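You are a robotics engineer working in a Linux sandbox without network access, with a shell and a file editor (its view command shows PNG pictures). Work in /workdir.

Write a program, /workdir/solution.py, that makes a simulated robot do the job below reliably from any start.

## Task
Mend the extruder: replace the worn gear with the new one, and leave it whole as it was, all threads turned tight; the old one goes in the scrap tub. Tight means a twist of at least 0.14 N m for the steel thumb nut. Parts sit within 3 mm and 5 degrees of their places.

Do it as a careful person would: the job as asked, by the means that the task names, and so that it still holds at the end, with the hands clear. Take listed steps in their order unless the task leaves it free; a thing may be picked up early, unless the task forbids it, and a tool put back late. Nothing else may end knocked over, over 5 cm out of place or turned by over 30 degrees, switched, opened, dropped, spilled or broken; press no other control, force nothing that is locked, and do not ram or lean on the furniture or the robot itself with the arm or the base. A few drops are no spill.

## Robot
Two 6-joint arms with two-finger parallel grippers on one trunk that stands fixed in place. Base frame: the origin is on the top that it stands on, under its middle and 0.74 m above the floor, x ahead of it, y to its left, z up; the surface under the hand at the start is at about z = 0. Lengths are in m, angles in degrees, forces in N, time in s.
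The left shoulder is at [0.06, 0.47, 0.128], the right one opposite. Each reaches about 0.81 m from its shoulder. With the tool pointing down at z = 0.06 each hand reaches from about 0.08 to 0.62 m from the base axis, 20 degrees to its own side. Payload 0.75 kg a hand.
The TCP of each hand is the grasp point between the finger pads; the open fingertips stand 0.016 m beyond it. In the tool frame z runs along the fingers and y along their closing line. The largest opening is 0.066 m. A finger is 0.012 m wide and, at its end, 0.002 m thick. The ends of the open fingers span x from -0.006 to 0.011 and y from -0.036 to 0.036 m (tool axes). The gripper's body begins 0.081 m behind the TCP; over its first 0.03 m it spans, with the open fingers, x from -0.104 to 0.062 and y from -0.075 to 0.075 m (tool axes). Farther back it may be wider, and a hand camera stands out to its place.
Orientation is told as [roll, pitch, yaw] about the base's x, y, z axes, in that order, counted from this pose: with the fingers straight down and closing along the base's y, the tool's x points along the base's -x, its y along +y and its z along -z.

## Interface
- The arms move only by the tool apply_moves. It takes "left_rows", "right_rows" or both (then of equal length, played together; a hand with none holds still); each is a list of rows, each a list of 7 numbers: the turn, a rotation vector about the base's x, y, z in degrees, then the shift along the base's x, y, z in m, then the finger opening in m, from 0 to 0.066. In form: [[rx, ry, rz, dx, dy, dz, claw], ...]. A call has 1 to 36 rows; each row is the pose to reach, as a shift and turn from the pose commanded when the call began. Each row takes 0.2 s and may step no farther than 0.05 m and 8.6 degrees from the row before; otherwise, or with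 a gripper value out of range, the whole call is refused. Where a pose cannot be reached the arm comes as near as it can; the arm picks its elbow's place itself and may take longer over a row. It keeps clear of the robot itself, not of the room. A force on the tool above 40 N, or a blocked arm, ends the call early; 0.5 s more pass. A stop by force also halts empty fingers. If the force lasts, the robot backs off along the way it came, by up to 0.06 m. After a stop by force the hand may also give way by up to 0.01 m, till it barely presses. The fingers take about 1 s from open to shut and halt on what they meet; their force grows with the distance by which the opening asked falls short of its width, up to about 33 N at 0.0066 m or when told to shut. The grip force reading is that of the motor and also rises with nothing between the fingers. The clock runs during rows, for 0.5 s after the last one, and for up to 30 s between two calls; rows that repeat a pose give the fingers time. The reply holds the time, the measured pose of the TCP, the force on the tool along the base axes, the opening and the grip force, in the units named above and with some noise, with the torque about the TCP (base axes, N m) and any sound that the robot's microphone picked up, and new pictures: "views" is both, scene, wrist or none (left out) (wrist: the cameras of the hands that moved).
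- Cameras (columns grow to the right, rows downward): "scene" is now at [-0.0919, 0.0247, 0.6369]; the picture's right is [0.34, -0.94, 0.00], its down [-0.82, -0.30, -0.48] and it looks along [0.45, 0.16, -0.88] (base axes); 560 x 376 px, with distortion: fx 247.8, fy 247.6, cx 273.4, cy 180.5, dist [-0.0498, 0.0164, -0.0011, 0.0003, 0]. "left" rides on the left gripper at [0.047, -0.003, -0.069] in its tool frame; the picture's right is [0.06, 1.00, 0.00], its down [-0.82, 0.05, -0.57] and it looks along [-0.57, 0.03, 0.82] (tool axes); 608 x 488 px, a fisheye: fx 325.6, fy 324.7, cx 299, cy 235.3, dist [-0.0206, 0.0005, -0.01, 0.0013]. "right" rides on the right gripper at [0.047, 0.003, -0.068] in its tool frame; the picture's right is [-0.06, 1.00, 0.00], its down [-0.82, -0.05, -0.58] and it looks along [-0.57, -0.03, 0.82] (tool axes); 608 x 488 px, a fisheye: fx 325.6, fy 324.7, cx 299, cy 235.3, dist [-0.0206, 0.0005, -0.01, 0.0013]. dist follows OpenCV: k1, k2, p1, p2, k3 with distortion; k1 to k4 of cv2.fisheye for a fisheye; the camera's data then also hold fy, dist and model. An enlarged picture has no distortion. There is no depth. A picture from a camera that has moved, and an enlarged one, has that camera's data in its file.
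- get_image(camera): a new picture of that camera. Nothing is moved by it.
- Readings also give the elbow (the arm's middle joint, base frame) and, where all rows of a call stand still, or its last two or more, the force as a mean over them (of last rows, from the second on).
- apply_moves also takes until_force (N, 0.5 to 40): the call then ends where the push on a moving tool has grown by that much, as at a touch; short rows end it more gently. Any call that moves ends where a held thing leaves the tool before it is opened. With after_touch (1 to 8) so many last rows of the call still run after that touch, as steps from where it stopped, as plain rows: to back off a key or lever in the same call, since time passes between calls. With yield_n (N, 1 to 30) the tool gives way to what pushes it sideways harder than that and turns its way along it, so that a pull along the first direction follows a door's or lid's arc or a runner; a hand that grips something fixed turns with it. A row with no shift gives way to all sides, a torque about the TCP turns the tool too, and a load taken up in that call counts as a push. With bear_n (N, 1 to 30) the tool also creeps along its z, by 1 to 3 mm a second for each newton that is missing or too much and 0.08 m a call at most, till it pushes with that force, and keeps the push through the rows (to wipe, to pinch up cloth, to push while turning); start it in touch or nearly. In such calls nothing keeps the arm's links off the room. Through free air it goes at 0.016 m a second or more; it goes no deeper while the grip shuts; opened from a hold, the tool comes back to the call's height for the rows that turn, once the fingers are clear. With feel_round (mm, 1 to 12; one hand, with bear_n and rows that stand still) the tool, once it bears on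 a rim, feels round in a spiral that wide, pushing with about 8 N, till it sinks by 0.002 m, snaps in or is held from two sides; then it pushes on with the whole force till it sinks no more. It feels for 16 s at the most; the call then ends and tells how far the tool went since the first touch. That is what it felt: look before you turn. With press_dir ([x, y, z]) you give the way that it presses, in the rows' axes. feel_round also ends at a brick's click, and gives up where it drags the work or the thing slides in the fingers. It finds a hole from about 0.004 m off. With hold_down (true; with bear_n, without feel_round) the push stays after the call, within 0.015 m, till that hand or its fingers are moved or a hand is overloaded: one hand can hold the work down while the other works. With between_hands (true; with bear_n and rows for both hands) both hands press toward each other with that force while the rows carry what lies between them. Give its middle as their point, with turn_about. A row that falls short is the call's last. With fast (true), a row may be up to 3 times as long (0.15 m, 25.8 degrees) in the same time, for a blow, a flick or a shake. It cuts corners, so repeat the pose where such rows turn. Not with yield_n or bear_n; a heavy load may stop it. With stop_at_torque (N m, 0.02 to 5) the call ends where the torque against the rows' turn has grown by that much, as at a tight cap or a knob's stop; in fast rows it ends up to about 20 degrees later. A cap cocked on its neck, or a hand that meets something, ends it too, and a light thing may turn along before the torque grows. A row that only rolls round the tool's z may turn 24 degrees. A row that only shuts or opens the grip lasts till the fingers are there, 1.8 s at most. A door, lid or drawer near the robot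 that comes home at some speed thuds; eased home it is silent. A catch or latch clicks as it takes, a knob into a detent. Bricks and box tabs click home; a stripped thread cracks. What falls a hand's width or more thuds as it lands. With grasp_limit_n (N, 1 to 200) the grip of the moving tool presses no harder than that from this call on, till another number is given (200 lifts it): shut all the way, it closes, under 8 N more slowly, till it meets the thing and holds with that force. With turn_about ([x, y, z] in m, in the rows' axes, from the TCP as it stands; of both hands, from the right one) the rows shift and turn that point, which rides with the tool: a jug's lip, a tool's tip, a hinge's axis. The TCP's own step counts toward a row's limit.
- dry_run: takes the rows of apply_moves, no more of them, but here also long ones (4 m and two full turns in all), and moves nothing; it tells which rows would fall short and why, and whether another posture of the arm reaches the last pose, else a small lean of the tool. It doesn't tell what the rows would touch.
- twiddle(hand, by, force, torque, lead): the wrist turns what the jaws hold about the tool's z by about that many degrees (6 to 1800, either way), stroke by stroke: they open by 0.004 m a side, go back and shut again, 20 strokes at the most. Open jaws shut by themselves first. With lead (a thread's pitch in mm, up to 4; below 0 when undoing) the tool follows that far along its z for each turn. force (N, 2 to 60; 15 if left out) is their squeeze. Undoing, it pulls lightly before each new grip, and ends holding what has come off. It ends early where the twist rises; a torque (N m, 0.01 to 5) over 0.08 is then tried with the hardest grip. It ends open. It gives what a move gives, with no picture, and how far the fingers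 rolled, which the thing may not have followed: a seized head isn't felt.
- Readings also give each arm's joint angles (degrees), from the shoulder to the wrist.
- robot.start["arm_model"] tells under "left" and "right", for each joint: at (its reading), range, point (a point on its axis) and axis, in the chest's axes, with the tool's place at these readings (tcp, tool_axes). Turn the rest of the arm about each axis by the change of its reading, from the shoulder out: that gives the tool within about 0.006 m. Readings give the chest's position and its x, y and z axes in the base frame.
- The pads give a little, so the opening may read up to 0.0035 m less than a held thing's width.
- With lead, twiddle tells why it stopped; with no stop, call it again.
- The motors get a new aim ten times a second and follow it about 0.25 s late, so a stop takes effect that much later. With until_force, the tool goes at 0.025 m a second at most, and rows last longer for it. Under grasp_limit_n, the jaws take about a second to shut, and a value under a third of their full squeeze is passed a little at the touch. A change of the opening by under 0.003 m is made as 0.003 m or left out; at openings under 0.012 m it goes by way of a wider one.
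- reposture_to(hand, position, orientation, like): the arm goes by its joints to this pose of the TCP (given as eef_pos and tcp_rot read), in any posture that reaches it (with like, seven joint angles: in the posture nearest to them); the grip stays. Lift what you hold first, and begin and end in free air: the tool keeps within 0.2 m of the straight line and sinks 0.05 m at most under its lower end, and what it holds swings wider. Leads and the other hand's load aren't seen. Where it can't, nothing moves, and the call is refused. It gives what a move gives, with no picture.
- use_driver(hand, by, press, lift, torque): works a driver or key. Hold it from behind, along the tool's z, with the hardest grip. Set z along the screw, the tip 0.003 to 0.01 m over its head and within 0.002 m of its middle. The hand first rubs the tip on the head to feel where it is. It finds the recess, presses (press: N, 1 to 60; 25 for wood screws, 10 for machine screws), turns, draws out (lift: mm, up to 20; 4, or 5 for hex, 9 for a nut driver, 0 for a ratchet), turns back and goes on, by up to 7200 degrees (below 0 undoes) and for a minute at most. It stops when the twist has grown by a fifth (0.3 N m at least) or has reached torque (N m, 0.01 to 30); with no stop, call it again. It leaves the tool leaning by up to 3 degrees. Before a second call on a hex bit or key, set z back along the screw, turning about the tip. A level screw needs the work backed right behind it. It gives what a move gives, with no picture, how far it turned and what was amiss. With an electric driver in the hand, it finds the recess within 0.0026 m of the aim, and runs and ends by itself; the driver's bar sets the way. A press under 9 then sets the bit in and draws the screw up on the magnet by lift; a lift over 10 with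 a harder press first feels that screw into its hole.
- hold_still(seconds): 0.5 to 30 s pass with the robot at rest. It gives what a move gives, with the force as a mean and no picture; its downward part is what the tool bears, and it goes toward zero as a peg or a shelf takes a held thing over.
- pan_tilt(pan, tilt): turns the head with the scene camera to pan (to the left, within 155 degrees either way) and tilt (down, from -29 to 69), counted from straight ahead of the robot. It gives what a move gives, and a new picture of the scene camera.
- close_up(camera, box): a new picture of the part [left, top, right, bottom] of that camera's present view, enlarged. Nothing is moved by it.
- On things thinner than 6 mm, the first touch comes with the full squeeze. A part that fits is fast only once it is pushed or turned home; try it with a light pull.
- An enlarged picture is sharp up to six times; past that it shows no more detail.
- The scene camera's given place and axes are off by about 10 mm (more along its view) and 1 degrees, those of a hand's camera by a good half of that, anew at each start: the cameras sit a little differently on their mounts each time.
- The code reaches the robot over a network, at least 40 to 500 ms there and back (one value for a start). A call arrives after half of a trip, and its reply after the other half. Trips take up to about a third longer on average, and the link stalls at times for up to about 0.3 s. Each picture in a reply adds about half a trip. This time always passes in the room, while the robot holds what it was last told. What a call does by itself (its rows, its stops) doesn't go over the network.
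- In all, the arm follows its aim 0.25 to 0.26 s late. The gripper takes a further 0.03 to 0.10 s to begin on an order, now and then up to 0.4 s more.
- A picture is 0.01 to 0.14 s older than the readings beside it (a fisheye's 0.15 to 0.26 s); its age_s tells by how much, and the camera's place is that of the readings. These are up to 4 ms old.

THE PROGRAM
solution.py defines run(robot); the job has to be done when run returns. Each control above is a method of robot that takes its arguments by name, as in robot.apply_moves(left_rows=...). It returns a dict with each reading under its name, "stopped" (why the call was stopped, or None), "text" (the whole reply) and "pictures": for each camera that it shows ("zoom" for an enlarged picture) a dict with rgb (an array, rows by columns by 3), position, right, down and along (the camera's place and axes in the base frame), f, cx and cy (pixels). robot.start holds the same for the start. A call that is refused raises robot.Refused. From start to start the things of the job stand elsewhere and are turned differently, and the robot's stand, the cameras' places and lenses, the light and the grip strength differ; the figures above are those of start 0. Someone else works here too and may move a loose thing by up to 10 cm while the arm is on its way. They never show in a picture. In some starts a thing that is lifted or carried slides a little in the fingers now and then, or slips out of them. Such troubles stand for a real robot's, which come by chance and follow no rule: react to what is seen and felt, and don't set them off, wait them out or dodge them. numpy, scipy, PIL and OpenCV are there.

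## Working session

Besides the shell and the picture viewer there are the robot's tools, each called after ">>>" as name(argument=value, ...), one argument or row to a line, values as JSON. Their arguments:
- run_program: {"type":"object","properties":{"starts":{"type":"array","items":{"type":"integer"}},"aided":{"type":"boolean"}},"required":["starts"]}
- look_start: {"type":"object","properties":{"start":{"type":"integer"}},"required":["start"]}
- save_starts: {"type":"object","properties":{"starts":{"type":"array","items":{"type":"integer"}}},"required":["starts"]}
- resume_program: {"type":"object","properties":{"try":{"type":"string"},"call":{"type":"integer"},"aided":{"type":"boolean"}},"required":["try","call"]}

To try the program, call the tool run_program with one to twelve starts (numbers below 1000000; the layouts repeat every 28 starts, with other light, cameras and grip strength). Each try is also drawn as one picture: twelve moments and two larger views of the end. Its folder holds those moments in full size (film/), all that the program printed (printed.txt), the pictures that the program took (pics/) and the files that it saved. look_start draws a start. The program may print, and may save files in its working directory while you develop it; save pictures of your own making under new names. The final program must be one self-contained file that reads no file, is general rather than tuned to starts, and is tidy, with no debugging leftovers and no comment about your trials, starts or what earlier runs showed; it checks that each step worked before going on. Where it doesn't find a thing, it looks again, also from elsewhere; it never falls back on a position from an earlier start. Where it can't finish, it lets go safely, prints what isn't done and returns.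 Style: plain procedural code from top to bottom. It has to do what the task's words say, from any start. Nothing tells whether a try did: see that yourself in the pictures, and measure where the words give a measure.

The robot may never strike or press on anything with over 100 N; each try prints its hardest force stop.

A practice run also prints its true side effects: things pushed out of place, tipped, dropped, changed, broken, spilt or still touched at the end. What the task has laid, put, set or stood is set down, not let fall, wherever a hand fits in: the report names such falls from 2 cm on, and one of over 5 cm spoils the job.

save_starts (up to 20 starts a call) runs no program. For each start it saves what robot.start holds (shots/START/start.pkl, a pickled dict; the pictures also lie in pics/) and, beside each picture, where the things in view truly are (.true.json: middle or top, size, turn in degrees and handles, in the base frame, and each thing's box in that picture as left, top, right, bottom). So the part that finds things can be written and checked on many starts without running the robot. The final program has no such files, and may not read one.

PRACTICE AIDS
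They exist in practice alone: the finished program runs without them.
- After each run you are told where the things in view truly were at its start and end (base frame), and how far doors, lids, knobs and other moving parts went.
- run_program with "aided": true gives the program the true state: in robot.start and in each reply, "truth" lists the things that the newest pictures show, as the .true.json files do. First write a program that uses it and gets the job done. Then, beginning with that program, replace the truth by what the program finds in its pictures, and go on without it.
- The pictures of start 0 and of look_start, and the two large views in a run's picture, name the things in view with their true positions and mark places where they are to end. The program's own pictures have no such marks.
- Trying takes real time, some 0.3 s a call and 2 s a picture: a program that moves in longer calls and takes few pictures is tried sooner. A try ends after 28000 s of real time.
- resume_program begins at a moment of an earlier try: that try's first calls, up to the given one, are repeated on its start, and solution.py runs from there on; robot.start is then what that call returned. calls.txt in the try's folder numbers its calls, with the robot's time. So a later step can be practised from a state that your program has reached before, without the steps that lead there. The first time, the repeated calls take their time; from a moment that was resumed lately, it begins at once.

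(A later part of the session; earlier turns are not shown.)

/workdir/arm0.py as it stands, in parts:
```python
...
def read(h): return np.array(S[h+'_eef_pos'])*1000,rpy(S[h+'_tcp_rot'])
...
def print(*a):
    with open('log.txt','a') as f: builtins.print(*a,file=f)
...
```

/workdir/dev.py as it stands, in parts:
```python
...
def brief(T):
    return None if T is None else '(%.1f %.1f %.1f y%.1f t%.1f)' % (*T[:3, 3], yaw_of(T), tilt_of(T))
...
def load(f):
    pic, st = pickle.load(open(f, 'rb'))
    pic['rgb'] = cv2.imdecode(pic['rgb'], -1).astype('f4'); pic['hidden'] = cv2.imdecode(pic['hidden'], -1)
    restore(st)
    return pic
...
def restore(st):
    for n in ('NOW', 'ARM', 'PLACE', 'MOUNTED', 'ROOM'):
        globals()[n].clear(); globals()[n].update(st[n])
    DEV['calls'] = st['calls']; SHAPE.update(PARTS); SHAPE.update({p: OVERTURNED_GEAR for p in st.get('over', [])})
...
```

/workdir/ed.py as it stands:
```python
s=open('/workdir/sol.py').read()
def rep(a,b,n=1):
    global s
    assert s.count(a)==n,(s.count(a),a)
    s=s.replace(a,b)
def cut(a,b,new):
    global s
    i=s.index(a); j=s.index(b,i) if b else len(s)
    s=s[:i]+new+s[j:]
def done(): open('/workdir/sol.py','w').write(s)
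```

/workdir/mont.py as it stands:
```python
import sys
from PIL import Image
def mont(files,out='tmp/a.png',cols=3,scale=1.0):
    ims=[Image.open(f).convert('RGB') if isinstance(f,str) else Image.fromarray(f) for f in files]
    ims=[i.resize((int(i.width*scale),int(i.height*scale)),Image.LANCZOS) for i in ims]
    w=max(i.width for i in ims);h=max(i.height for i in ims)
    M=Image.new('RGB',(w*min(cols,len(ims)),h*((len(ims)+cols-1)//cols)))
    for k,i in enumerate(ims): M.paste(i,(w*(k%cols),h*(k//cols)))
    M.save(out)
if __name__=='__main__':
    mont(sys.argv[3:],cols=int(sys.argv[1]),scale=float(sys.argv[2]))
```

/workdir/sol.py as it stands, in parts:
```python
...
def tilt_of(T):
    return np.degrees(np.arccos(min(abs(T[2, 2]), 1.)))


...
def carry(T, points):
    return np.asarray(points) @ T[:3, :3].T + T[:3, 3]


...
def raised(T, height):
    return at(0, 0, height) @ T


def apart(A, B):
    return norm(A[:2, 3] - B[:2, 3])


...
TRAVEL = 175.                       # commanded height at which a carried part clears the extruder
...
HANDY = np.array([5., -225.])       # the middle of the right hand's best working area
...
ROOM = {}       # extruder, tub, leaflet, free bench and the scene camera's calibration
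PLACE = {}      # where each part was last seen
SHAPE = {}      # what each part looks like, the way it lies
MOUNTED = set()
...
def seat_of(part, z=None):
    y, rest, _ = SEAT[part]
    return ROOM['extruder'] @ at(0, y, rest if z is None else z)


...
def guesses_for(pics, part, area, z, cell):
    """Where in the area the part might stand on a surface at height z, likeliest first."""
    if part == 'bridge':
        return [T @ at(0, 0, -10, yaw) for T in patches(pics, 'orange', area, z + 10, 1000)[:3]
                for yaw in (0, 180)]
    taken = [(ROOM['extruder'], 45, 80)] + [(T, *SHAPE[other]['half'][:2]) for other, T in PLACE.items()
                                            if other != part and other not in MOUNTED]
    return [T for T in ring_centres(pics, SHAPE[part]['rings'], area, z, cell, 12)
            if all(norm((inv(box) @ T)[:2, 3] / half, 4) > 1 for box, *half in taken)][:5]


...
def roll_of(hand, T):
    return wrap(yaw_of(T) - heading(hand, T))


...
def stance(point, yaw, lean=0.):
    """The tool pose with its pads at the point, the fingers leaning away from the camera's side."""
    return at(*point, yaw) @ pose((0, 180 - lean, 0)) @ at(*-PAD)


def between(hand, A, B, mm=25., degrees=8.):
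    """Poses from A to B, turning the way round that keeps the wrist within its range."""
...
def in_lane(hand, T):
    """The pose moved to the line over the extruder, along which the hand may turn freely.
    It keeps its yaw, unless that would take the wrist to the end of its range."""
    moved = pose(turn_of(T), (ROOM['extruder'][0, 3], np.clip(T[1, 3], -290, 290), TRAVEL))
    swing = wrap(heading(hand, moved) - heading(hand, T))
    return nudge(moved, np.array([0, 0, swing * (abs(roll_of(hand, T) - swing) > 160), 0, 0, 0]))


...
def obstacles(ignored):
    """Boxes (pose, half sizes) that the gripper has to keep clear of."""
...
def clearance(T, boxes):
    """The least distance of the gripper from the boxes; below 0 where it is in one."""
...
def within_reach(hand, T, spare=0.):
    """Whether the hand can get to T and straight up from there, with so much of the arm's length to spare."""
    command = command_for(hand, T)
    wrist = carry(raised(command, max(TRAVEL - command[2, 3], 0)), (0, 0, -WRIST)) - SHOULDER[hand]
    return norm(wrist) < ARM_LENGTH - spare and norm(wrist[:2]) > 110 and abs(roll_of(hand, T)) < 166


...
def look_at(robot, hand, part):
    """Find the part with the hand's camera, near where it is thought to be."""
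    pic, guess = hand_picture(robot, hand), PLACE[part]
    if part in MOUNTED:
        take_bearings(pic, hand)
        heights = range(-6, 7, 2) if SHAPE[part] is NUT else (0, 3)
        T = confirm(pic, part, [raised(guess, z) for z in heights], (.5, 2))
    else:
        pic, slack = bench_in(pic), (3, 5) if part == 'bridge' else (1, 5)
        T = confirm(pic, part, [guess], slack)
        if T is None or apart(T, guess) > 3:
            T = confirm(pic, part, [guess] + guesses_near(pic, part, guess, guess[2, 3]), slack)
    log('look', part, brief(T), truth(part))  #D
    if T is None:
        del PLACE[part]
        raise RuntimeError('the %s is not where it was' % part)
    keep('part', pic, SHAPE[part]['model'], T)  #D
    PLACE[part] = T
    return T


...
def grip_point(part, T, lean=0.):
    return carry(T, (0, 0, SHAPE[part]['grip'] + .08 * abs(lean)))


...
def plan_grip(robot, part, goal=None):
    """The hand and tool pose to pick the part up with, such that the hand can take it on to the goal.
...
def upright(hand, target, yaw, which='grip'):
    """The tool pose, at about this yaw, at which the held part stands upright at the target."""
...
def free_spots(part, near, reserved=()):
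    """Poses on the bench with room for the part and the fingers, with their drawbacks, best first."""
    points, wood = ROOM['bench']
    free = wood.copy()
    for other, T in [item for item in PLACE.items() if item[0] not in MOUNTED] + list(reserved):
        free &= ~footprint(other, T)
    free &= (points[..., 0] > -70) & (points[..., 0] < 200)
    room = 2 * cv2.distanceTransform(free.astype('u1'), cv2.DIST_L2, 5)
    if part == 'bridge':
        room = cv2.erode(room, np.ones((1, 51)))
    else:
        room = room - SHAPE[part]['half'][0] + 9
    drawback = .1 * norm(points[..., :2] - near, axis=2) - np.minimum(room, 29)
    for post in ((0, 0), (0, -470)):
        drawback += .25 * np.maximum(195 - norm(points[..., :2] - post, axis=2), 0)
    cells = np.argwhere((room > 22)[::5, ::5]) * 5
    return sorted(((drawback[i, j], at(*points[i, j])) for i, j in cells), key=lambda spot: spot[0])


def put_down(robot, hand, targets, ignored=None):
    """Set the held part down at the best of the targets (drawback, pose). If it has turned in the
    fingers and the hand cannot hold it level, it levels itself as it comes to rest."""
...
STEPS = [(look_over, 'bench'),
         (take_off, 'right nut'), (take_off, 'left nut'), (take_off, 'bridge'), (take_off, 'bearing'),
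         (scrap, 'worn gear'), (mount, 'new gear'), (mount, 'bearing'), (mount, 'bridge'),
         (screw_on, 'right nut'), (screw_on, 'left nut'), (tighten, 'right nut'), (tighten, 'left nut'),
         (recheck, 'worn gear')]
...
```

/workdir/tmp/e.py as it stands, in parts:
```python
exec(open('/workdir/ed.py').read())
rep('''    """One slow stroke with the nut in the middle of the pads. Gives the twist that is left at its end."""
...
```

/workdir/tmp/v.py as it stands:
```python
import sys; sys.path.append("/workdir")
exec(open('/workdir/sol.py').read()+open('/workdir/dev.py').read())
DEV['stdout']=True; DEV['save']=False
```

>>> run_program(
  starts=[252,253,254,255,256,258,259,260,261,263,264,265],
  aided=true,
)

```text
start 252: the program ran to its end; ended at 1578 s after 1026 calls; force stops 0; side effects: none; picture: runs/074_start252/film.png
truly, at the start (base frame, m): new gear middle [0.009, 0.126, 0.014], turned -104.0 degrees; gear bridge middle [0.095, -0.02, 0.09], turned -90.0 degrees; steel thumb nut middle [0.095, 0.034, 0.101], turned -90.0 degrees; steel thumb nut middle [0.095, -0.074, 0.101], turned -90.0 degrees; worn gear middle [0.095, -0.028, 0.062], turned -90.0 degrees; scrap tub top [0.095, 0.25, 0.004], turned -90.0 degrees; leaflet middle [0.265, -0.016, 0.142], turned -89.0 degrees; scrap tub middle [0.095, 0.25, 0.015], turned -90.0 degrees
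truly, at the end (base frame, m): new gear middle [0.095, -0.027, 0.062], turned -121.0 degrees; gear bridge middle [0.096, -0.019, 0.09], turned -90.0 degrees; steel thumb nut middle [0.095, 0.034, 0.101], turned 176.0 degrees; steel thumb nut middle [0.095, -0.074, 0.101], turned 170.0 degrees; worn gear middle [0.091, 0.248, 0.018], turned -89.0 degrees; scrap tub top [0.095, 0.25, 0.004], turned -90.0 degrees; scrap tub middle [0.095, 0.25, 0.015], turned -90.0 degrees; gear holder middle [0.105, -0.21, 0.009], turned -90.0 degrees; leaflet middle [0.265, -0.016, 0.142], turned -89.0 degrees
The right nut is tight: 12 of 12 strokes reached 0.17 to 0.27 N m.
The left nut is tight: 12 of 12 strokes reached 0.20 to 0.29 N m.
The gear is replaced.

start 253: the program ran to its end; ended at 1835 s after 1029 calls; force stops 0; side effects: none; picture: runs/074_start253/film.png
truly, at the start (base frame, m): new gear middle [0.017, -0.305, 0.014], turned 126.0 degrees; gear bridge middle [0.095, -0.12, 0.09], turned -90.0 degrees; steel thumb nut middle [0.095, -0.066, 0.101], turned -90.0 degrees; steel thumb nut middle [0.095, -0.174, 0.101], turned -90.0 degrees; worn gear middle [0.095, -0.128, 0.062], turned -90.0 degrees; scrap tub top [0.095, 0.15, 0.004], turned -90.0 degrees; leaflet middle [0.253, -0.076, 0.142], turned -86.0 degrees; gear holder middle [0.105, -0.31, 0.009], turned -90.0 degrees
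truly, at the end (base frame, m): new gear middle [0.095, -0.128, 0.062], turned 102.0 degrees; gear bridge middle [0.095, -0.12, 0.09], turned -90.0 degrees; steel thumb nut middle [0.095, -0.066, 0.101], turned 161.0 degrees; steel thumb nut middle [0.095, -0.174, 0.101], turned 162.0 degrees; worn gear middle [0.089, 0.149, 0.018], turned -83.0 degrees; scrap tub top [0.095, 0.15, 0.004], turned -90.0 degrees; gear holder middle [0.105, -0.31, 0.009], turned -90.0 degrees; leaflet middle [0.253, -0.076, 0.142], turned -86.0 degrees; scrap tub middle [0.095, 0.15, 0.015], turned -90.0 degrees
The right nut is tight: 12 of 12 strokes reached 0.19 to 0.26 N m.
The left nut is tight: 12 of 12 strokes reached 0.20 to 0.45 N m.
The gear is replaced.

start 254: the program ran to its end; ended at 1536 s after 1024 calls; force stops 0; side effects: none; picture: runs/074_start254/film.png
truly, at the start (base frame, m): new gear middle [0.014, -0.259, 0.014], turned 176.0 degrees; gear bridge middle [0.095, -0.02, 0.09], turned -90.0 degrees; steel thumb nut middle [0.095, 0.034, 0.101], turned -90.0 degrees; steel thumb nut middle [0.095, -0.074, 0.101], turned -90.0 degrees; worn gear middle [0.095, -0.028, 0.062], turned -90.0 degrees; scrap tub top [0.095, 0.25, 0.004], turned -90.0 degrees
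truly, at the end (base frame, m): new gear middle [0.095, -0.027, 0.062], turned 170.0 degrees; gear bridge middle [0.096, -0.019, 0.09], turned -90.0 degrees; steel thumb nut middle [0.095, 0.034, 0.101], turned 161.0 degrees; steel thumb nut middle [0.095, -0.074, 0.101], turned 152.0 degrees; worn gear middle [0.097, 0.247, 0.018], turned -90.0 degrees; scrap tub top [0.095, 0.25, 0.004], turned -90.0 degrees; scrap tub middle [0.095, 0.25, 0.015], turned -90.0 degrees; gear holder middle [0.105, -0.21, 0.009], turned -90.0 degrees; leaflet middle [0.269, 0.014, 0.142], turned -89.0 degrees
The right nut is tight: 12 of 13 strokes reached 0.14 to 0.19 N m.
The left nut is tight: 12 of 13 strokes reached 0.14 to 0.17 N m.
The gear is replaced.

start 255: the program ran to its end; ended at 1637 s after 1009 calls; force stops 0; side effects: none; picture: runs/074_start255/film.png
truly, at the start (base frame, m): new gear middle [0.061, 0.115, 0.014], turned 78.0 degrees; gear bridge middle [0.095, -0.02, 0.09], turned -90.0 degrees; steel thumb nut middle [0.095, 0.034, 0.101], turned -90.0 degrees; steel thumb nut middle [0.095, -0.074, 0.101], turned -90.0 degrees; worn gear middle [0.095, -0.028, 0.062], turned -90.0 degrees; scrap tub top [0.095, 0.25, 0.004], turned -90.0 degrees; leaflet middle [0.258, 0.021, 0.142], turned -90.0 degrees; scrap tub middle [0.095, 0.25, 0.015], turned -90.0 degrees
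truly, at the end (base frame, m): new gear middle [0.095, -0.028, 0.062], turned 38.0 degrees; gear bridge middle [0.095, -0.019, 0.09], turned -90.0 degrees; steel thumb nut middle [0.095, 0.034, 0.101], turned 177.0 degrees; steel thumb nut middle [0.095, -0.074, 0.101], turned 178.0 degrees; worn gear middle [0.096, 0.25, 0.018], turned -91.0 degrees; scrap tub top [0.095, 0.25, 0.004], turned -90.0 degrees; scrap tub middle [0.095, 0.25, 0.015], turned -90.0 degrees; gear holder middle [0.105, -0.21, 0.009], turned -90.0 degrees; leaflet middle [0.258, 0.021, 0.142], turned -90.0 degrees
The right nut is tight: 12 of 12 strokes reached 0.20 to 0.32 N m.
The left nut is tight: 12 of 12 strokes reached 0.19 to 0.27 N m.
The gear is replaced.

start 256: the program ran to its end; ended at 1548 s after 997 calls; force stops 0; side effects: none; picture: runs/074_start256/film.png
truly, at the start (base frame, m): new gear middle [0.076, -0.327, 0.014], turned 41.0 degrees; gear bridge middle [0.095, -0.02, 0.09], turned -90.0 degrees; steel thumb nut middle [0.095, 0.034, 0.101], turned -90.0 degrees; steel thumb nut middle [0.095, -0.074, 0.101], turned -90.0 degrees; worn gear middle [0.095, -0.028, 0.062], turned -90.0 degrees; scrap tub top [0.095, 0.25, 0.004], turned -90.0 degrees
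truly, at the end (base frame, m): new gear middle [0.095, -0.028, 0.062], turned 52.0 degrees; gear bridge middle [0.095, -0.02, 0.09], turned -90.0 degrees; steel thumb nut middle [0.095, 0.034, 0.101], turned -172.0 degrees; steel thumb nut middle [0.095, -0.074, 0.101], turned 172.0 degrees; worn gear middle [0.096, 0.25, 0.018], turned -91.0 degrees; scrap tub top [0.095, 0.25, 0.004], turned -90.0 degrees; scrap tub middle [0.095, 0.25, 0.015], turned -90.0 degrees; gear holder middle [0.105, -0.21, 0.009], turned -90.0 degrees; leaflet middle [0.265, -0.05, 0.142], turned -92.0 degrees
The right nut is tight: 12 of 12 strokes reached 0.19 to 0.26 N m.
The left nut is tight: 12 of 12 strokes reached 0.21 to 0.27 N m.
The gear is replaced.

start 258: the program ran to its end; ended at 1516 s after 1029 calls; force stops 0; side effects: none; picture: runs/074_start258/film.png
truly, at the start (base frame, m): new gear middle [0.012, -0.198, 0.014], turned 32.0 degrees; gear bridge middle [0.095, -0.07, 0.09], turned -90.0 degrees; steel thumb nut middle [0.095, -0.016, 0.101], turned -90.0 degrees; steel thumb nut middle [0.095, -0.124, 0.101], turned -90.0 degrees; worn gear middle [0.095, -0.078, 0.062], turned -90.0 degrees; scrap tub top [0.123, 0.075, 0.004], turned -95.0 degrees; leaflet middle [0.264, -0.07, 0.142], turned -90.0 degrees; gear holder middle [0.105, -0.26, 0.009], turned -90.0 degrees
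truly, at the end (base frame, m): new gear middle [0.095, -0.078, 0.062], turned 21.0 degrees; gear bridge middle [0.096, -0.069, 0.09], turned -90.0 degrees; steel thumb nut middle [0.095, -0.016, 0.101], turned -160.0 degrees; steel thumb nut middle [0.095, -0.124, 0.101], turned 154.0 degrees; worn gear middle [0.126, 0.093, 0.018], turned -95.0 degrees; scrap tub top [0.123, 0.075, 0.004], turned -95.0 degrees; gear holder middle [0.105, -0.26, 0.009], turned -90.0 degrees; leaflet middle [0.264, -0.07, 0.142], turned -90.0 degrees; scrap tub middle [0.123, 0.075, 0.015], turned -95.0 degrees
The right nut is tight: 12 of 13 strokes reached 0.14 to 0.18 N m.
The left nut is tight: 12 of 17 strokes reached 0.14 to 0.19 N m.
The gear is replaced.

start 259: the program ran to its end; ended at 1866 s after 1099 calls; force stops 0; side effects: none; picture: runs/074_start259/film.png
truly, at the start (base frame, m): new gear middle [0.027, -0.296, 0.014], turned 119.0 degrees; gear bridge middle [0.095, -0.02, 0.09], turned -90.0 degrees; steel thumb nut middle [0.095, 0.034, 0.101], turned -90.0 degrees; steel thumb nut middle [0.095, -0.074, 0.101], turned -90.0 degrees; worn gear middle [0.095, -0.028, 0.062], turned -90.0 degrees; scrap tub top [0.095, 0.25, 0.004], turned -90.0 degrees; leaflet middle [0.255, -0.026, 0.142], turned -94.0 degrees; gear holder middle [0.105, -0.21, 0.009], turned -90.0 degrees
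truly, at the end (base frame, m): new gear middle [0.095, -0.028, 0.062], turned 109.0 degrees; gear bridge middle [0.095, -0.02, 0.09], turned -90.0 degrees; steel thumb nut middle [0.095, 0.034, 0.101], turned 113.0 degrees; steel thumb nut middle [0.095, -0.074, 0.101], turned 161.0 degrees; worn gear middle [0.096, 0.248, 0.018], turned -91.0 degrees; scrap tub top [0.095, 0.25, 0.004], turned -90.0 degrees; scrap tub middle [0.095, 0.25, 0.015], turned -90.0 degrees; gear holder middle [0.105, -0.21, 0.009], turned -90.0 degrees; leaflet middle [0.255, -0.026, 0.142], turned -94.0 degrees
The right nut is tight: 12 of 16 strokes reached 0.14 to 0.19 N m.
The left nut is tight: 12 of 15 strokes reached 0.14 to 0.17 N m.
The gear is replaced.

start 260: the program ran to its end; ended at 1514 s after 1011 calls; force stops 0; side effects: none; picture: runs/074_start260/film.png
truly, at the start (base frame, m): new gear middle [0.01, -0.2, 0.014], turned -38.0 degrees; gear bridge middle [0.095, -0.02, 0.09], turned -90.0 degrees; steel thumb nut middle [0.095, 0.034, 0.101], turned -90.0 degrees; steel thumb nut middle [0.095, -0.074, 0.101], turned -90.0 degrees; worn gear middle [0.095, -0.028, 0.062], turned -90.0 degrees; scrap tub top [0.095, 0.25, 0.004], turned -90.0 degrees
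truly, at the end (base frame, m): new gear middle [0.095, -0.028, 0.062], turned -48.0 degrees; gear bridge middle [0.095, -0.019, 0.09], turned -90.0 degrees; steel thumb nut middle [0.095, 0.034, 0.101], turned 162.0 degrees; steel thumb nut middle [0.095, -0.074, 0.101], turned 148.0 degrees; worn gear middle [0.093, 0.249, 0.018], turned -91.0 degrees; scrap tub top [0.095, 0.25, 0.004], turned -90.0 degrees; scrap tub middle [0.095, 0.25, 0.015], turned -90.0 degrees; gear holder middle [0.105, -0.21, 0.009], turned -90.0 degrees; leaflet middle [0.259, 0.039, 0.142], turned -91.0 degrees
The right nut is tight: 12 of 12 strokes reached 0.23 to 0.40 N m.
The left nut is tight: 12 of 12 strokes reached 0.25 to 0.30 N m.
The gear is replaced.

start 261: the program ran to its end; ended at 1621 s after 1052 calls; force stops 0; side effects: none; picture: runs/074_start261/film.png
truly, at the start (base frame, m): new gear middle [-0.006, -0.296, 0.014], turned -7.0 degrees; gear bridge middle [0.095, -0.12, 0.09], turned -90.0 degrees; steel thumb nut middle [0.095, -0.066, 0.101], turned -90.0 degrees; steel thumb nut middle [0.095, -0.174, 0.101], turned -90.0 degrees; worn gear middle [0.095, -0.128, 0.062], turned -90.0 degrees; scrap tub top [0.095, 0.15, 0.004], turned -90.0 degrees; leaflet middle [0.242, -0.141, 0.142], turned -94.0 degrees; gear holder middle [0.105, -0.31, 0.009], turned -90.0 degrees
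truly, at the end (base frame, m): new gear middle [0.095, -0.128, 0.062], turned -38.0 degrees; gear bridge middle [0.095, -0.119, 0.09], turned -90.0 degrees; steel thumb nut middle [0.095, -0.066, 0.101], turned 173.0 degrees; steel thumb nut middle [0.095, -0.174, 0.101], turned 148.0 degrees; worn gear middle [0.094, 0.146, 0.018], turned -88.0 degrees; scrap tub top [0.095, 0.15, 0.004], turned -90.0 degrees; leaflet middle [0.242, -0.141, 0.142], turned -94.0 degrees; gear holder middle [0.105, -0.31, 0.009], turned -90.0 degrees; scrap tub middle [0.095, 0.15, 0.015], turned -90.0 degrees
The right nut is tight: 12 of 12 strokes reached 0.24 to 0.33 N m.
The left nut is tight: 12 of 12 strokes reached 0.23 to 0.31 N m.
The gear is replaced.

start 263: the program ran to its end; ended at 1482 s after 984 calls; force stops 0; side effects: none; picture: runs/074_start263/film.png
truly, at the start (base frame, m): new gear middle [0.02, -0.279, 0.019], turned -113.0 degrees; gear bridge middle [0.095, -0.12, 0.09], turned -90.0 degrees; steel thumb nut middle [0.095, -0.066, 0.101], turned -90.0 degrees; steel thumb nut middle [0.095, -0.174, 0.101], turned -90.0 degrees; worn gear middle [0.095, -0.128, 0.062], turned -90.0 degrees; scrap tub top [0.095, 0.15, 0.004], turned -90.0 degrees; leaflet middle [0.264, -0.142, 0.142], turned -90.0 degrees; gear holder middle [-0.007, -0.271, 0.009], turned -99.0 degrees
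truly, at the end (base frame, m): new gear middle [0.095, -0.128, 0.062], turned -120.0 degrees; gear bridge middle [0.096, -0.119, 0.09], turned -90.0 degrees; steel thumb nut middle [0.095, -0.066, 0.101], turned 167.0 degrees; steel thumb nut middle [0.095, -0.174, 0.101], turned 150.0 degrees; worn gear middle [0.091, 0.149, 0.018], turned -89.0 degrees; scrap tub top [0.095, 0.15, 0.004], turned -90.0 degrees; leaflet middle [0.264, -0.142, 0.142], turned -90.0 degrees; scrap tub middle [0.095, 0.15, 0.015], turned -90.0 degrees; gear holder middle [-0.007, -0.271, 0.009], turned -99.0 degrees
The right nut is tight: 12 of 12 strokes reached 0.25 to 0.32 N m.
The left nut is tight: 12 of 12 strokes reached 0.22 to 0.29 N m.
The gear is replaced.

start 264: the program ran to its end; ended at 1577 s after 998 calls; force stops 0; side effects: none; picture: runs/074_start264/film.png
truly, at the start (base frame, m): new gear middle [0.106, -0.287, 0.019], turned -9.0 degrees; gear bridge middle [0.095, -0.02, 0.09], turned -90.0 degrees; steel thumb nut middle [0.095, 0.034, 0.101], turned -90.0 degrees; steel thumb nut middle [0.095, -0.074, 0.101], turned -90.0 degrees; worn gear middle [0.095, -0.028, 0.062], turned -90.0 degrees; scrap tub top [0.095, 0.25, 0.004], turned -90.0 degrees
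truly, at the end (base frame, m): new gear middle [0.095, -0.028, 0.062], turned 10.0 degrees; gear bridge middle [0.095, -0.02, 0.09], turned -90.0 degrees; steel thumb nut middle [0.095, 0.034, 0.101], turned 128.0 degrees; steel thumb nut middle [0.095, -0.074, 0.101], turned 166.0 degrees; worn gear middle [0.094, 0.247, 0.018], turned -91.0 degrees; scrap tub top [0.095, 0.25, 0.004], turned -90.0 degrees; scrap tub middle [0.095, 0.25, 0.015], turned -90.0 degrees; gear holder middle [0.11, -0.252, 0.009], turned -61.0 degrees; leaflet middle [0.258, 0.028, 0.142], turned -93.0 degrees
The right nut is tight: 12 of 12 strokes reached 0.26 to 0.35 N m.
The left nut is tight: 12 of 12 strokes reached 0.24 to 0.32 N m.
The gear is replaced.

start 265: the program ran to its end; ended at 1565 s after 989 calls; force stops 0; side effects: none; picture: runs/074_start265/film.png
truly, at the start (base frame, m): new gear middle [0.186, -0.373, 0.014], turned 22.0 degrees; gear bridge middle [0.095, -0.12, 0.09], turned -90.0 degrees; steel thumb nut middle [0.095, -0.066, 0.101], turned -90.0 degrees; steel thumb nut middle [0.095, -0.174, 0.101], turned -90.0 degrees; worn gear middle [0.095, -0.128, 0.062], turned -90.0 degrees; scrap tub top [0.095, 0.15, 0.004], turned -90.0 degrees; leaflet middle [0.243, -0.105, 0.142], turned -88.0 degrees; gear holder middle [0.105, -0.31, 0.009], turned -90.0 degrees
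truly, at the end (base frame, m): new gear middle [0.095, -0.128, 0.062], turned -89.0 degrees; gear bridge middle [0.095, -0.12, 0.09], turned -90.0 degrees; steel thumb nut middle [0.095, -0.066, 0.101], turned 178.0 degrees; steel thumb nut middle [0.095, -0.174, 0.101], turned 177.0 degrees; worn gear middle [0.087, 0.147, 0.018], turned -88.0 degrees; scrap tub top [0.095, 0.15, 0.004], turned -90.0 degrees; leaflet middle [0.243, -0.105, 0.142], turned -88.0 degrees; gear holder middle [0.105, -0.31, 0.009], turned -90.0 degrees; scrap tub middle [0.095, 0.15, 0.015], turned -90.0 degrees
The right nut is tight: 12 of 12 strokes reached 0.17 to 0.26 N m.
The left nut is tight: 12 of 12 strokes reached 0.15 to 0.26 N m.
The gear is replaced.
```

```bash
cd /workdir; python3 sm.py 074 | cut -c1-220 | head -70; echo; grep -H "way up" runs/074*/log.txt | sed 's/.*start\([0-9]*\).*\[\(.*\)\]/\1 \2/' | awk '{d=$2-$3; if(d<0.09) print}'
```

```text
== 074_start252 1026 1577 END real 1295 grip ['33.6'] past ['25>42 n12', '28>42 n12']
  thread 0 0 0 0 0 seat 9.2 1.2 -0.9 0.5 -0.3 -0.2 put -0.0 0.4 0.2 1.5 3.8 maxF 19.9
== 074_start253 1029 1832 END real 1385 grip ['30.0'] past ['36>49 n12', '24>55 n12']
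  thread 0 0 0 0 0 seat 0.5 0.6 0.7 -0.5 -0.1 put 0.6 0.7 0.7 0.8 1.9 maxF 16.4
   309 536   TEXT ['stopped in row 10 (left hand): the held thing left the tool']
   309 539 TROUBLE scrap worn gear RuntimeError('stopped in row 10 (left hand): the held thing left the tool') T(95 -127 62 y-80.0 t0)
== 074_start254 1024 1535 END real 1271 grip ['21.8'] past ['24>32 n13', '20>30 n13']
  thread 0 0 0 0 0 seat 9.1 0.3 0.5 0.3 -0.7 -2.1 put 1.0 2.4 1.3 1.4 -0.7 maxF 18.3
   340 505 TROUBLE mount new gear RuntimeError('the new gear has been moved') T(17 -311 14 y176.0 t0)
== 074_start255 1009 1634 END real 1271 grip ['33.5'] past ['30>44 n12', '25>59 n12']
  thread 0 0 0 0 0 seat 0.3 0.4 0.5 -0.1 -0.1 put 0.0 1.6 0.6 2.5 -0.0 maxF 17.6
   339 534 TROUBLE mount new gear RuntimeError('the new gear is not where it was') T(143 145 14 y78.0 t0)
== 074_start256 997 1546 END real 1203 grip ['32.6'] past ['28>43 n12', '24>40 n12']
  thread 0 0 0 0 0 seat 1.0 0.6 0.5 0.4 -0.8 put 1.0 -0.2 -0.8 -1.4 1.0 maxF 18.0
   385 595 TROUBLE mount bearing RuntimeError('the bearing is not where it was') 
== 074_start258 1029 1515 END real 1239 grip ['21.6'] past ['18>28 n13', '17>29 n17']
  thread 0 0 0 0 0 seat -0.1 -0.1 0.4 -0.5 -0.6 put 0.4 1.8 0.7 1.0 -0.1 maxF 16.8
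== 074_start259 1099 1863 END real 1376 grip ['21.8'] past ['18>30 n16', '16>74 n15']
  thread 0 0 0 0 0 seat 0.5 -1.0 0.4 -1.2 -0.6 put 0.5 -0.5 0.3 0.0 0.2 maxF 16.5
   428 706 TROUBLE mount bridge RuntimeError('the bridge has been moved') T(-45 -153 5 y-91.0 t0)
== 074_start260 1011 1513 END real 1219 grip ['33.2'] past ['31>47 n12', '30>48 n12']
  thread 0 0 0 0 0 seat 0.4 0.8 0.2 0.7 0.6 put 0.9 0.5 0.7 0.9 1.9 maxF 22.3
== 074_start261 1052 1619 END real 1336 grip ['33.0'] past ['26>42 n12', '27>44 n12']
  thread 0 0 0 0 0 seat 0.7 0.3 -0.0 -0.2 -0.6 put 0.0 0.9 13.4 13.4 7.3 0.2 0.5 maxF 18.5
   248 371 TROUBLE take_off bridge RuntimeError('something is in the way of the bridge') T(21 -194 18 y-90.0 t0)
   269 394 TROUBLE take_off bridge RuntimeError('something is in the way of the bridge') T(20 -193 18 y-90.0 t0)
   382 558 TROUBLE mount new gear RuntimeError('the new gear is not where it was') T(-60 -349 14 y-7.0 t0)
== 074_start263 984 1481 END real 1198 grip ['32.9'] past ['27>43 n12', '30>47 n12']
  thread 0 0 0 0 0 seat 1.2 1.3 2.1 -0.4 0.2 put 0.4 2.0 0.5 1.3 2.0 maxF 21.1
== 074_start264 998 1575 END real 1257 grip ['32.5'] past ['30>48 n12', '29>63 n12']
  thread 0 0 0 0 0 seat 1.0 0.6 0.3 -0.6 -0.8 put 0.0 0.8 0.6 1.0 0.7 maxF 19.3
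== 074_start265 989 1563 END real 1205 grip ['22.1'] past ['24>36 n12', '22>35 n12']
  thread 0 0 0 0 0 seat 0.3 0.3 0.3 -0.9 -1.0 put 0.5 0.5 0.5 -0.2 3.3 maxF 18.0

252 0.83 0.75
253 0.7  0.63
254 0.74 0.65
255 0.69 0.64
258 0.67 0.59
258 0.69 0.6 
259 0.67 0.63
259 0.72 0.63
263 0.6  0.62
264 0.73 0.64
264 0.79 0.71
```

```bash
cd /workdir && grep -n -B6 -A6 "way up \[0.6  0.62" runs/074_start263/log.txt | cut -c1-160; echo; awk '$1>=232 && $1<=300' runs/074_start261/log.txt | grep -v "approach\|fit" | cut -c1-150; grep "put\|look.*nut" runs/074_start261/log.txt | sed -n 1,16p | cut -c1-170
```

```text
279-332 488   approach [ 0.89 -0.09 -0.12 -0.63  0.64 -0.63]
280-333 488 bearings right 319 0.79 change [ 0.47  0.28  0.69 -0.53 -0.72  0.54]
281-337 494   fit new gear False (31.3 -274.8 9.2 y-2.3 t39.2) 129 0.59 True
282-337 494   fit new gear False (31.2 -274.8 9.1 y-5.2 t39.2) 128 0.58 True
283-337 494   fit new gear True (31.3 -274.8 9.2 y-2.3 t39.3) 123 0.6 True
284-337 494   fit new gear True (31.2 -274.8 9.1 y-4.8 t39.2) 127 0.62 True
285:337 494   way up [0.6  0.62]
286-337 494   fit new gear False (31.3 -274.8 9.2 y-2.3 t39.2) 129 0.59 True
287-337 494   fit new gear False (31.2 -274.8 9.1 y-5.2 t39.2) 128 0.58 True
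288-337 494   fit new gear True (31.3 -274.8 9.2 y-2.3 t39.3) 123 0.6 True
289-337 494   fit new gear True (31.2 -274.8 9.1 y-4.8 t39.2) 127 0.62 True
290-337 494   fit new gear False (32.6 -284.5 6.5 y0.2 t0.9) 187 0.86 True
291-337 494   fit new gear False (32.6 -284.7 6.5 y-2.7 t1.3) 157 0.72 True

234 354   lower [ 103.8 -111.2  111.4] [0.1 0.4 0.5] [0.2, 1.2, 5.0]
235 355   lower [ 103.9 -111.9  106.3] [-0.   1.1  0.6] [0.3, 0.9, 5.2]
236 356   lower [ 103.7 -112.1  105. ] [0.2 1.3 0.4] [0.6, 0.9, 4.7]
237 357 gripped bridge 23.099999999999998 [-0.3  0.2 -0.4  0.3 -0.1  0.5] 33.1
239 360 choose right (30.3 -187.6 19.5 y89.6 t0.5) roll -6 cost -14.3 8
242 365 in hand bridge [ 0.33  0.25 -0.29  0.18 -0.05 -0.1 ] (31.6 -191.3 59.9 y-0.4 t0.1) T(22 -197 64 y-90.0 t0)
244 368   lower [  30.9 -190.4   28.9] [-0.9  0.3  0.1] [0.2, 1.2, 3.8]
245 369   lower [  30.8 -190.6   22.5] [-0.8  0.5  0.5] [0.5, 1.2, 5.5]
246 370   lower [  31.1 -191.1   16.8] [-1.1  1.   0.2] [0.1, 1.1, 4.7]
247 371   lower [  30.7 -189.    13.4] [-0.8 -0.9 -2.4] [-0.9, -2.0, 14.7]
248 371 in hand bridge [-0.01 -0.16 -0.03  0.01 -0.07  0.  ] (30.8 -189.1 13.4 y-0.8 t0.2) T(21 -194 18 y-90.0 t0)
248 371 put bridge 13.4 T(21 -194 18 y-90.0 t0)
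248 371 TROUBLE take_off bridge RuntimeError('something is in the way of the bridge') T(21 -194 18 y-90.0 t0)
256 382 tub (102.5 155.0 30.0 y-0.0 t0.0) T(95 150 4 y-90.0 tNone) (95 150 15 y-90.0 t0)
256 382 leaflet (253.6 -137.4 0.0 y-4.0 t0.0) 213 T(242 -141 142 y-94.0 t0)
257 382   dry right hand would fall short: row 9 (row 9: the arm would meet the robot's body; short by 0.004 m and 0.0 degrees; another posture of the
258 382   dry right hand would fall short: row 6, 7, 8, 9, 10, 11 (row 6: the arm would meet the robot's body; short by 0.015 m and 0.0 degrees; anoth
259 382   dry right hand would fall short: row 6, 7, 8, 9, 10, 11 (row 6: the arm would meet the robot's body; short by 0.023 m and 0.0 degrees; no cl
260 382   dry right hand would fall short: row 6, 7, 8, 9, 10, 11 (row 6: the arm would meet the robot's body; short by 0.013 m and 0.0 degrees; no cl
261 382 choose right (30.3 -187.6 19.5 y89.6 t0.5) roll -6 cost -8.3 8
263 389 in hand bridge [ 0.01  0.1  -0.03 -0.    0.09 -0.01] (30.0 -191.3 60.1 y-0.4 t0.2) T(20 -196 65 y-90.0 t0)
265 391   lower [  29.9 -190.3   28.8] [0.  0.3 0.2] [-0.5, 0.9, 4.6]
266 392   lower [  29.9 -191.    22.6] [0.  1.  0.4] [-1.7, 1.6, 4.6]
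267 393   lower [  30.2 -190.5   16.4] [-0.3  0.5  0.6] [0.0, 1.9, 4.9]
268 394   lower [  30.1 -188.5   13.4] [-0.2 -1.3 -2.4] [-2.4, 0.4, 14.9]
269 394 in hand bridge [-0.01 -0.17 -0.03  0.02 -0.06  0.  ] (30.2 -188.6 13.4 y-0.7 t0.4) T(20 -193 18 y-90.0 t0)
269 394 put bridge 13.4 T(20 -193 18 y-90.0 t0)
269 394 TROUBLE take_off bridge RuntimeError('something is in the way of the bridge') T(20 -193 18 y-90.0 t0)
277 406 tub (102.0 155.0 30.0 y-0.0 t0.0) T(95 150 4 y-90.0 tNone) (95 150 15 y-90.0 t0)
277 406 leaflet (253.6 -137.4 0.0 y-4.0 t0.0) 213 T(242 -141 142 y-94.0 t0)
278 406   dry right hand would fall short: row 9 (row 9: the arm would meet the robot's body; short by 0.004 m and 0.0 degrees; another posture of the
279 406   dry right hand would fall short: row 6, 7, 8, 9, 10, 11 (row 6: the arm would meet the robot's body; short by 0.015 m and 0.0 degrees; anoth
280 406   dry right hand would fall short: row 6, 7, 8, 9, 10, 11 (row 6: the arm would meet the robot's body; short by 0.023 m and 0.0 degrees; no cl
281 406   dry right hand would fall short: row 6, 7, 8, 9, 10, 11 (row 6: the arm would meet the robot's body; short by 0.013 m and 0.0 degrees; no cl
282 406 choose right (30.3 -167.6 19.5 y89.6 t0.5) roll -6 cost -7.6 8
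284 412 in hand bridge [ 0.01  0.06 -0.01 -0.    0.08  0.  ] (31.5 -171.2 59.2 y-0.2 t0.3) T(22 -176 64 y-90.0 t0)
286 415   lower [  30.1 -170.7   28.5] [-0.1  0.5  0.5] [-0.3, 1.6, 4.6]
287 416   lower [  30.3 -170.6   22.5] [-0.2  0.4  0.5] [-0.4, 1.5, 4.7]
288 417   lower [  30.4 -171.    16.5] [-0.3  0.8  0.5] [-0.7, 1.3, 4.9]
289 418   lower [  30.2 -171.4   10.4] [-0.1  1.2  0.6] [0.7, 1.8, 4.7]
290 419   lower [  30.2 -169.9    7.3] [-0.1 -0.2 -2.3] [-0.8, -0.4, 12.2]
291 419 in hand bridge [-0.02 -0.03 -0.04 -0.   -0.04 -0.01] (30.1 -169.9 7.3 y-0.9 t0.2) T(20 -175 12 y-90.0 t0)
291 419 put bridge 7.3 T(20 -175 12 y-90.0 t0)
295 423 look bridge (30.0 -170.9 0.6 y-0.4 t0.3) T(20 -176 5 y-90.0 t0)
295 423 ==== STAGE take_off bearing real 334
296 423 choose right (103.4 -119.4 94.5 y90.0 t0.0) roll 7 cost -14.8 8
300 430 bearings right 271 0.74 change [-0.25 -0.05 -0.08 -0.02  0.    0.15]
300 430 look bearing (103.3 -121.8 76.3 y-0.2 t0.1) T(95 -128 80 y-90.0 t0)
16 26 look right nut (103.2 -168.3 95.5 y-0.2 t0.1) T(95 -66 101 y-90.0 t0) (95 -174 101 y-90.0 t0)
89 137 look right nut (103.1 -168.8 100.4 y-0.2 t0.2) T(95 -66 101 y-90.0 t0) (95 -174 106 y-159.0 t0)
93 141 look right nut (103.1 -168.7 100.3 y-0.2 t0.2) T(95 -66 101 y-90.0 t0) (95 -174 106 y-159.0 t0)
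95 144 look right nut (103.1 -168.8 100.3 y-0.2 t0.4) T(95 -66 101 y-90.0 t0) (95 -174 106 y-159.0 t0)
115 174 put right nut 0.0 T(95 -66 101 y-90.0 t0) (-20 -196 6 y-159.0 t1)
119 178 look right nut (-9.3 -191.4 0.0 y-0.0 t0.3) T(95 -66 101 y-90.0 t0) (-20 -196 6 y-159.0 t0)
123 186 look left nut (103.6 -60.3 95.2 y-0.2 t0.2) T(95 -66 101 y-90.0 t0) (-20 -196 6 y-159.0 t0)
195 294 look left nut (103.7 -60.4 99.9 y-0.2 t0.2) T(95 -66 106 y-153.0 t0) (-20 -196 6 y-159.0 t0)
199 298 look left nut (103.7 -60.3 99.7 y-0.3 t0.2) T(95 -66 106 y-153.0 t0) (-20 -196 6 y-159.0 t0)
201 302 look left nut (103.7 -60.8 99.7 y-0.2 t0.1) T(95 -66 106 y-153.0 t0) (-20 -196 6 y-159.0 t0)
220 330 put left nut 0.9 T(61 -255 6 y-122.0 t0) (-20 -196 6 y-159.0 t0)
224 334 look left nut (69.8 -250.8 1.0 y29.8 t0.3) T(61 -256 6 y-122.0 t0) (-20 -196 6 y-159.0 t0)
248 371 put bridge 13.4 T(21 -194 18 y-90.0 t0)
269 394 put bridge 13.4 T(20 -193 18 y-90.0 t0)
291 419 put bridge 7.3 T(20 -175 12 y-90.0 t0)
322 466 put bearing 0.2 T(-21 -237 4 y-60.0 t0)
```

```bash
cd /workdir && ls runs/074_start261/k02[4-9]*.jpg | tr '\n' ' '; python3 mont.py 3 0.8 runs/074_start261/k0248_held.jpg runs/074_start261/k0291_held.jpg runs/074_start261/k0256_map.jpg; grep "new gear" runs/074_start261/log.txt | grep -v fit | head
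```

```text
runs/074_start261/k0242_held.jpg runs/074_start261/k0248_held.jpg runs/074_start261/k0256_map.jpg runs/074_start261/k0263_held.jpg runs/074_start261/k0269_held.jpg runs/074_start261/k0277_map.jpg runs/074_start261/k0284_held.jpg runs/074_start261/k0291_held.jpg runs/074_start261/k0295_part.jpg 10 12 search seek_from_head new gear (1.0 -290.4 0.0 y0.1 t0.2) T(-6 -296 14 y-7.0 t0)
373 540 ==== STAGE mount new gear real 440
382 558 look new gear None T(-60 -349 14 y-7.0 t0)
382 558 TROUBLE mount new gear RuntimeError('the new gear is not where it was') T(-60 -349 14 y-7.0 t0)
392 572 search seek_from_head new gear (-53.0 -343.2 0.0 y0.1 t0.1) T(-60 -349 14 y-7.0 t0)
403 594 look new gear (-46.5 -343.4 -0.4 y0.0 t0.2) T(-60 -349 14 y-7.0 t0)
405 601 look new gear (-45.9 -343.8 0.2 y0.0 t0.4) T(-60 -349 14 y-7.0 t0)
411 612 gripped new gear 14.7 [-0.4 -0.2  0.1  0.1 -0.5 -0.3] 32.6
416 625 in hand new gear [ 0.08  0.08  0.13 -0.24  0.14  0.34] (104.2 -122.5 110.4 y-29.6 t0.2) T(96 -128 124 y-37.0 t0)
423 637 thread new gear 0 True T(95 -127 102 y-38.0 t1)
```

View /workdir/tmp/a.png

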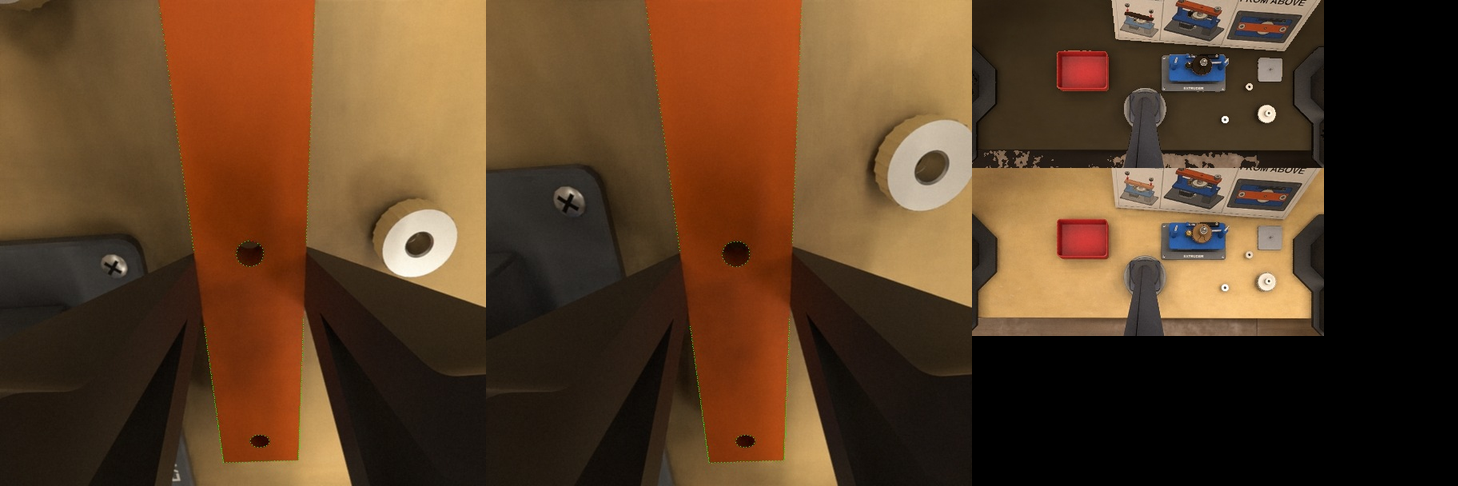

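```bash
cd /workdir && ls runs/074_start261/s*.pkl | head -5; cat > tmp/t3.py <<'EOF'
exec(open('/workdir/tmp/v.py').read())
import glob
st=pickle.load(open(sorted(glob.glob('/workdir/runs/074_start261/s02*.pkl'))[0],'rb')); bench=st['ROOM']['bench']
load('/workdir/runs/074_start261/k0242_right.pkl'); ROOM['bench']=bench
hand='right'; boxes=obstacles(None)
hold=upright(hand,np.eye(4),0,'first grip')
rows=[]
for d,target in free_spots('bridge',HANDY):
    T=target@hold
    if within_reach(hand,T,10):
        room=clearance(T,boxes)
        rows.append((round(d-min(room,15),1),round(d,1),round(room,1),target[:2,3]))
for r in sorted(rows,key=lambda r:r[0])[:25]: print(r)
print(len(rows))
EOF
python3 tmp/t3.py
```

```text
runs/074_start261/s0000.pkl
runs/074_start261/s0010.pkl
runs/074_start261/s0119.pkl
runs/074_start261/s0224.pkl
runs/074_start261/s0295.pkl
(np.float64(-14.4), np.float64(-24.0), np.float64(-9.6), array([  30., -190.]))
(np.float64(-12.5), np.float64(2.5), np.float64(24.3), array([ -40., -130.]))
(np.float64(-12.4), np.float64(2.6), np.float64(24.3), array([ -40., -120.]))
(np.float64(-12.2), np.float64(2.8), np.float64(24.3), array([ -40., -110.]))
(np.float64(-11.1), np.float64(-20.7), np.float64(-9.6), array([  30., -180.]))
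(np.float64(-9.1), np.float64(5.9), np.float64(24.3), array([ -30., -110.]))
(np.float64(-7.7), np.float64(-17.4), np.float64(-9.7), array([  30., -170.]))
(np.float64(-6.3), np.float64(8.7), np.float64(24.3), array([ -40., -100.]))
(np.float64(-5.6), np.float64(9.4), np.float64(24.3), array([ -20., -110.]))
(np.float64(-4.3), np.float64(-14.0), np.float64(-9.7), array([  30., -160.]))
(np.float64(-0.8), np.float64(-10.6), np.float64(-9.8), array([  30., -150.]))
(np.float64(2.8), np.float64(-7.2), np.float64(-10.0), array([  30., -140.]))
(np.float64(6.2), np.float64(-3.8), np.float64(-10.0), array([  30., -130.]))
(np.float64(6.9), np.float64(2.7), np.float64(-4.2), array([  20., -130.]))
(np.float64(9.1), np.float64(4.9), np.float64(-4.1), array([  20., -120.]))
(np.float64(13.1), np.float64(3.0), np.float64(-10.0), array([  30., -120.]))
16
```

```bash
cd /workdir && cp sol.py tmp/sol_before.py && cat > tmp/t4.py <<'EOF'
exec(open('/workdir/tmp/v.py').read())
import glob
bad=0
for d in sorted(glob.glob('/workdir/runs/0[57][4-6]_start*')):
    fs=sorted(glob.glob(d+'/s*.pkl'))
    if len(fs)<3: continue
    restore(pickle.load(open(fs[1],'rb')))
    if 'bench' not in ROOM: continue
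    ROOM['mishaps']=[]
    def best(part,reserved):
        boxes=obstacles(None); rows=[]
        for dr,t in free_spots(part,HANDY,reserved)[:60]:
            for yaw in ((90,) if part=='bridge' else range(0,360,30)):
                T=stance(grip_point(part,t),yaw)
                if within_reach('right',T,10):
                    room=clearance(T,boxes)
                    if room>-10: rows.append((dr+.02*abs(roll_of('right',T))-min(room,15),room,t))
        return min(rows,key=lambda r:r[0]) if rows else None
    s=''
    for part in ('right nut','left nut','bridge','bearing'):
        reserved=[]
        for other in ('bridge','bearing') if 'nut' in part else ():
            reserved += [(other, T) for _, T in free_spots(other, HANDY, reserved)[:1]]
        MOUNTED.discard(part); del PLACE[part]
        r=best(part,reserved)
        if r is None: s+=' NONE'; continue
        PLACE[part]=r[2]; s+=' | %4d %4d r%3d'%(*r[2][:2,3],r[1])
    n=int(d.split('start')[1]); print('%2d'%(n%28),n,s)
EOF
python3 tmp/t4.py | sort -n > tmp/before.txt; cat > tmp/e1.py <<'EOF'
exec(open('/workdir/ed.py').read())
rep('''    if part == 'bridge':
        room = cv2.erode(room, np.ones((1, 51)))
    else:
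        room = room - SHAPE[part]['half'][0] + 9
    drawback = .1 * norm(points[..., :2] - near, axis=2) - np.minimum(room, 29)
''','''    drawback = .1 * norm(points[..., :2] - near, axis=2)
    if part == 'bridge':
        room = cv2.erode(room, np.ones((1, 51)))
        gripper_over_stud = (abs(carry(inv(ROOM['extruder']), points)[..., :2]) < (88, 92)).all(2)
        drawback += 20 * gripper_over_stud
    else:
        room = room - SHAPE[part]['half'][0] + 9
    drawback -= np.minimum(room, 29)
''')
rep("if T is None or apart(T, guess) > 3:","if T is None or apart(T, guess) > 3 or tilt_of(T) > 10:")
done()
EOF
python3 tmp/e1.py; python3 tmp/t4.py | sort -n > tmp/after.txt; wc -l tmp/before.txt; diff tmp/before.txt tmp/after.txt | grep '^[<>]'; echo; awk -F'|' '{split($4,a,"r"); if (a[2]+0<8) print}' tmp/after.txt
```

```text
48 tmp/before.txt
<  9 205  |  -20 -190 r 24 |   60 -240 r 16 |  -40 -110 r 24 |   10 -220 r 16
<  9 261  |  -10 -190 r 24 |   70 -250 r 17 |  -40 -110 r 24 |   10 -230 r 20
>  9 205  |   40 -230 r 14 |    0 -190 r 20 |  -40 -180 r 17 |    0 -230 r 17
>  9 261  |   10 -190 r 19 |   50 -230 r 13 |  -30 -190 r 17 |   10 -230 r 17

 1 253  |  -40 -230 r 24 |  -40 -190 r 21 |    0 -200 r  0 |  -40 -270 r 15
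```

```bash
cd /workdir && cat > tmp/t5.py <<'EOF'
exec(open('/workdir/tmp/v.py').read())
import glob
class Rb:
    def dry_run(self,**k): return {'text':'ok'}
seen=set()
def choose(robot, options, ignored=None):
    boxes = obstacles(ignored); ranked=[]
    for drawback, hand, T in options:
        if within_reach(hand, T):
            above = raised(T, max(TRAVEL - 20 - T[2, 3], 0))
            way = between(hand, raised(in_lane(hand, T), -20), above, 40) + between(hand, above, T, 60)
            room = min(clearance(step, boxes) for step in way)
            if room > -10: ranked.append((drawback + .02 * abs(roll_of(hand, T)) - min(room, 15), room, hand, T))
    if not ranked: raise LookupError
    a=min(ranked,key=lambda r:r[0]); b=min(ranked,key=lambda r:r[0]-2*min(r[1],0))
    if a[1]<2: print(n%28,n,ignored,'room %.1f'%a[1],a[2],brief(a[3]), '->' if a is not b else '', ('%.1f'%b[1],b[2],brief(b[3])) if a is not b else '')
    raise StopIteration
for d in sorted(glob.glob('/workdir/runs/0[57][4-6]_start*')):
    n=int(d.split('start')[1])
    if n%28 in seen: continue
    seen.add(n%28)
    for f in sorted(glob.glob(d+'/s*.pkl')):
        st=pickle.load(open(f,'rb'))
        if st['step'] in (1,3,4,5,6,7,8,9,10):
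            restore(st); part=STEPS[st['step']][1]
            goal=None if st['step']<5 else raised(ROOM['tub'],-26) if st['step']==5 else seat_of(part)
            try: plan_grip(Rb(),part,goal)
            except StopIteration: pass
            except LookupError: print(n%28,n,part,'none')
EOF
timeout 550 python3 tmp/t5.py
```

```text
9 205 bridge room -2.7 right (9.9 -117.4 19.3 y90.0 t0.0)  
```

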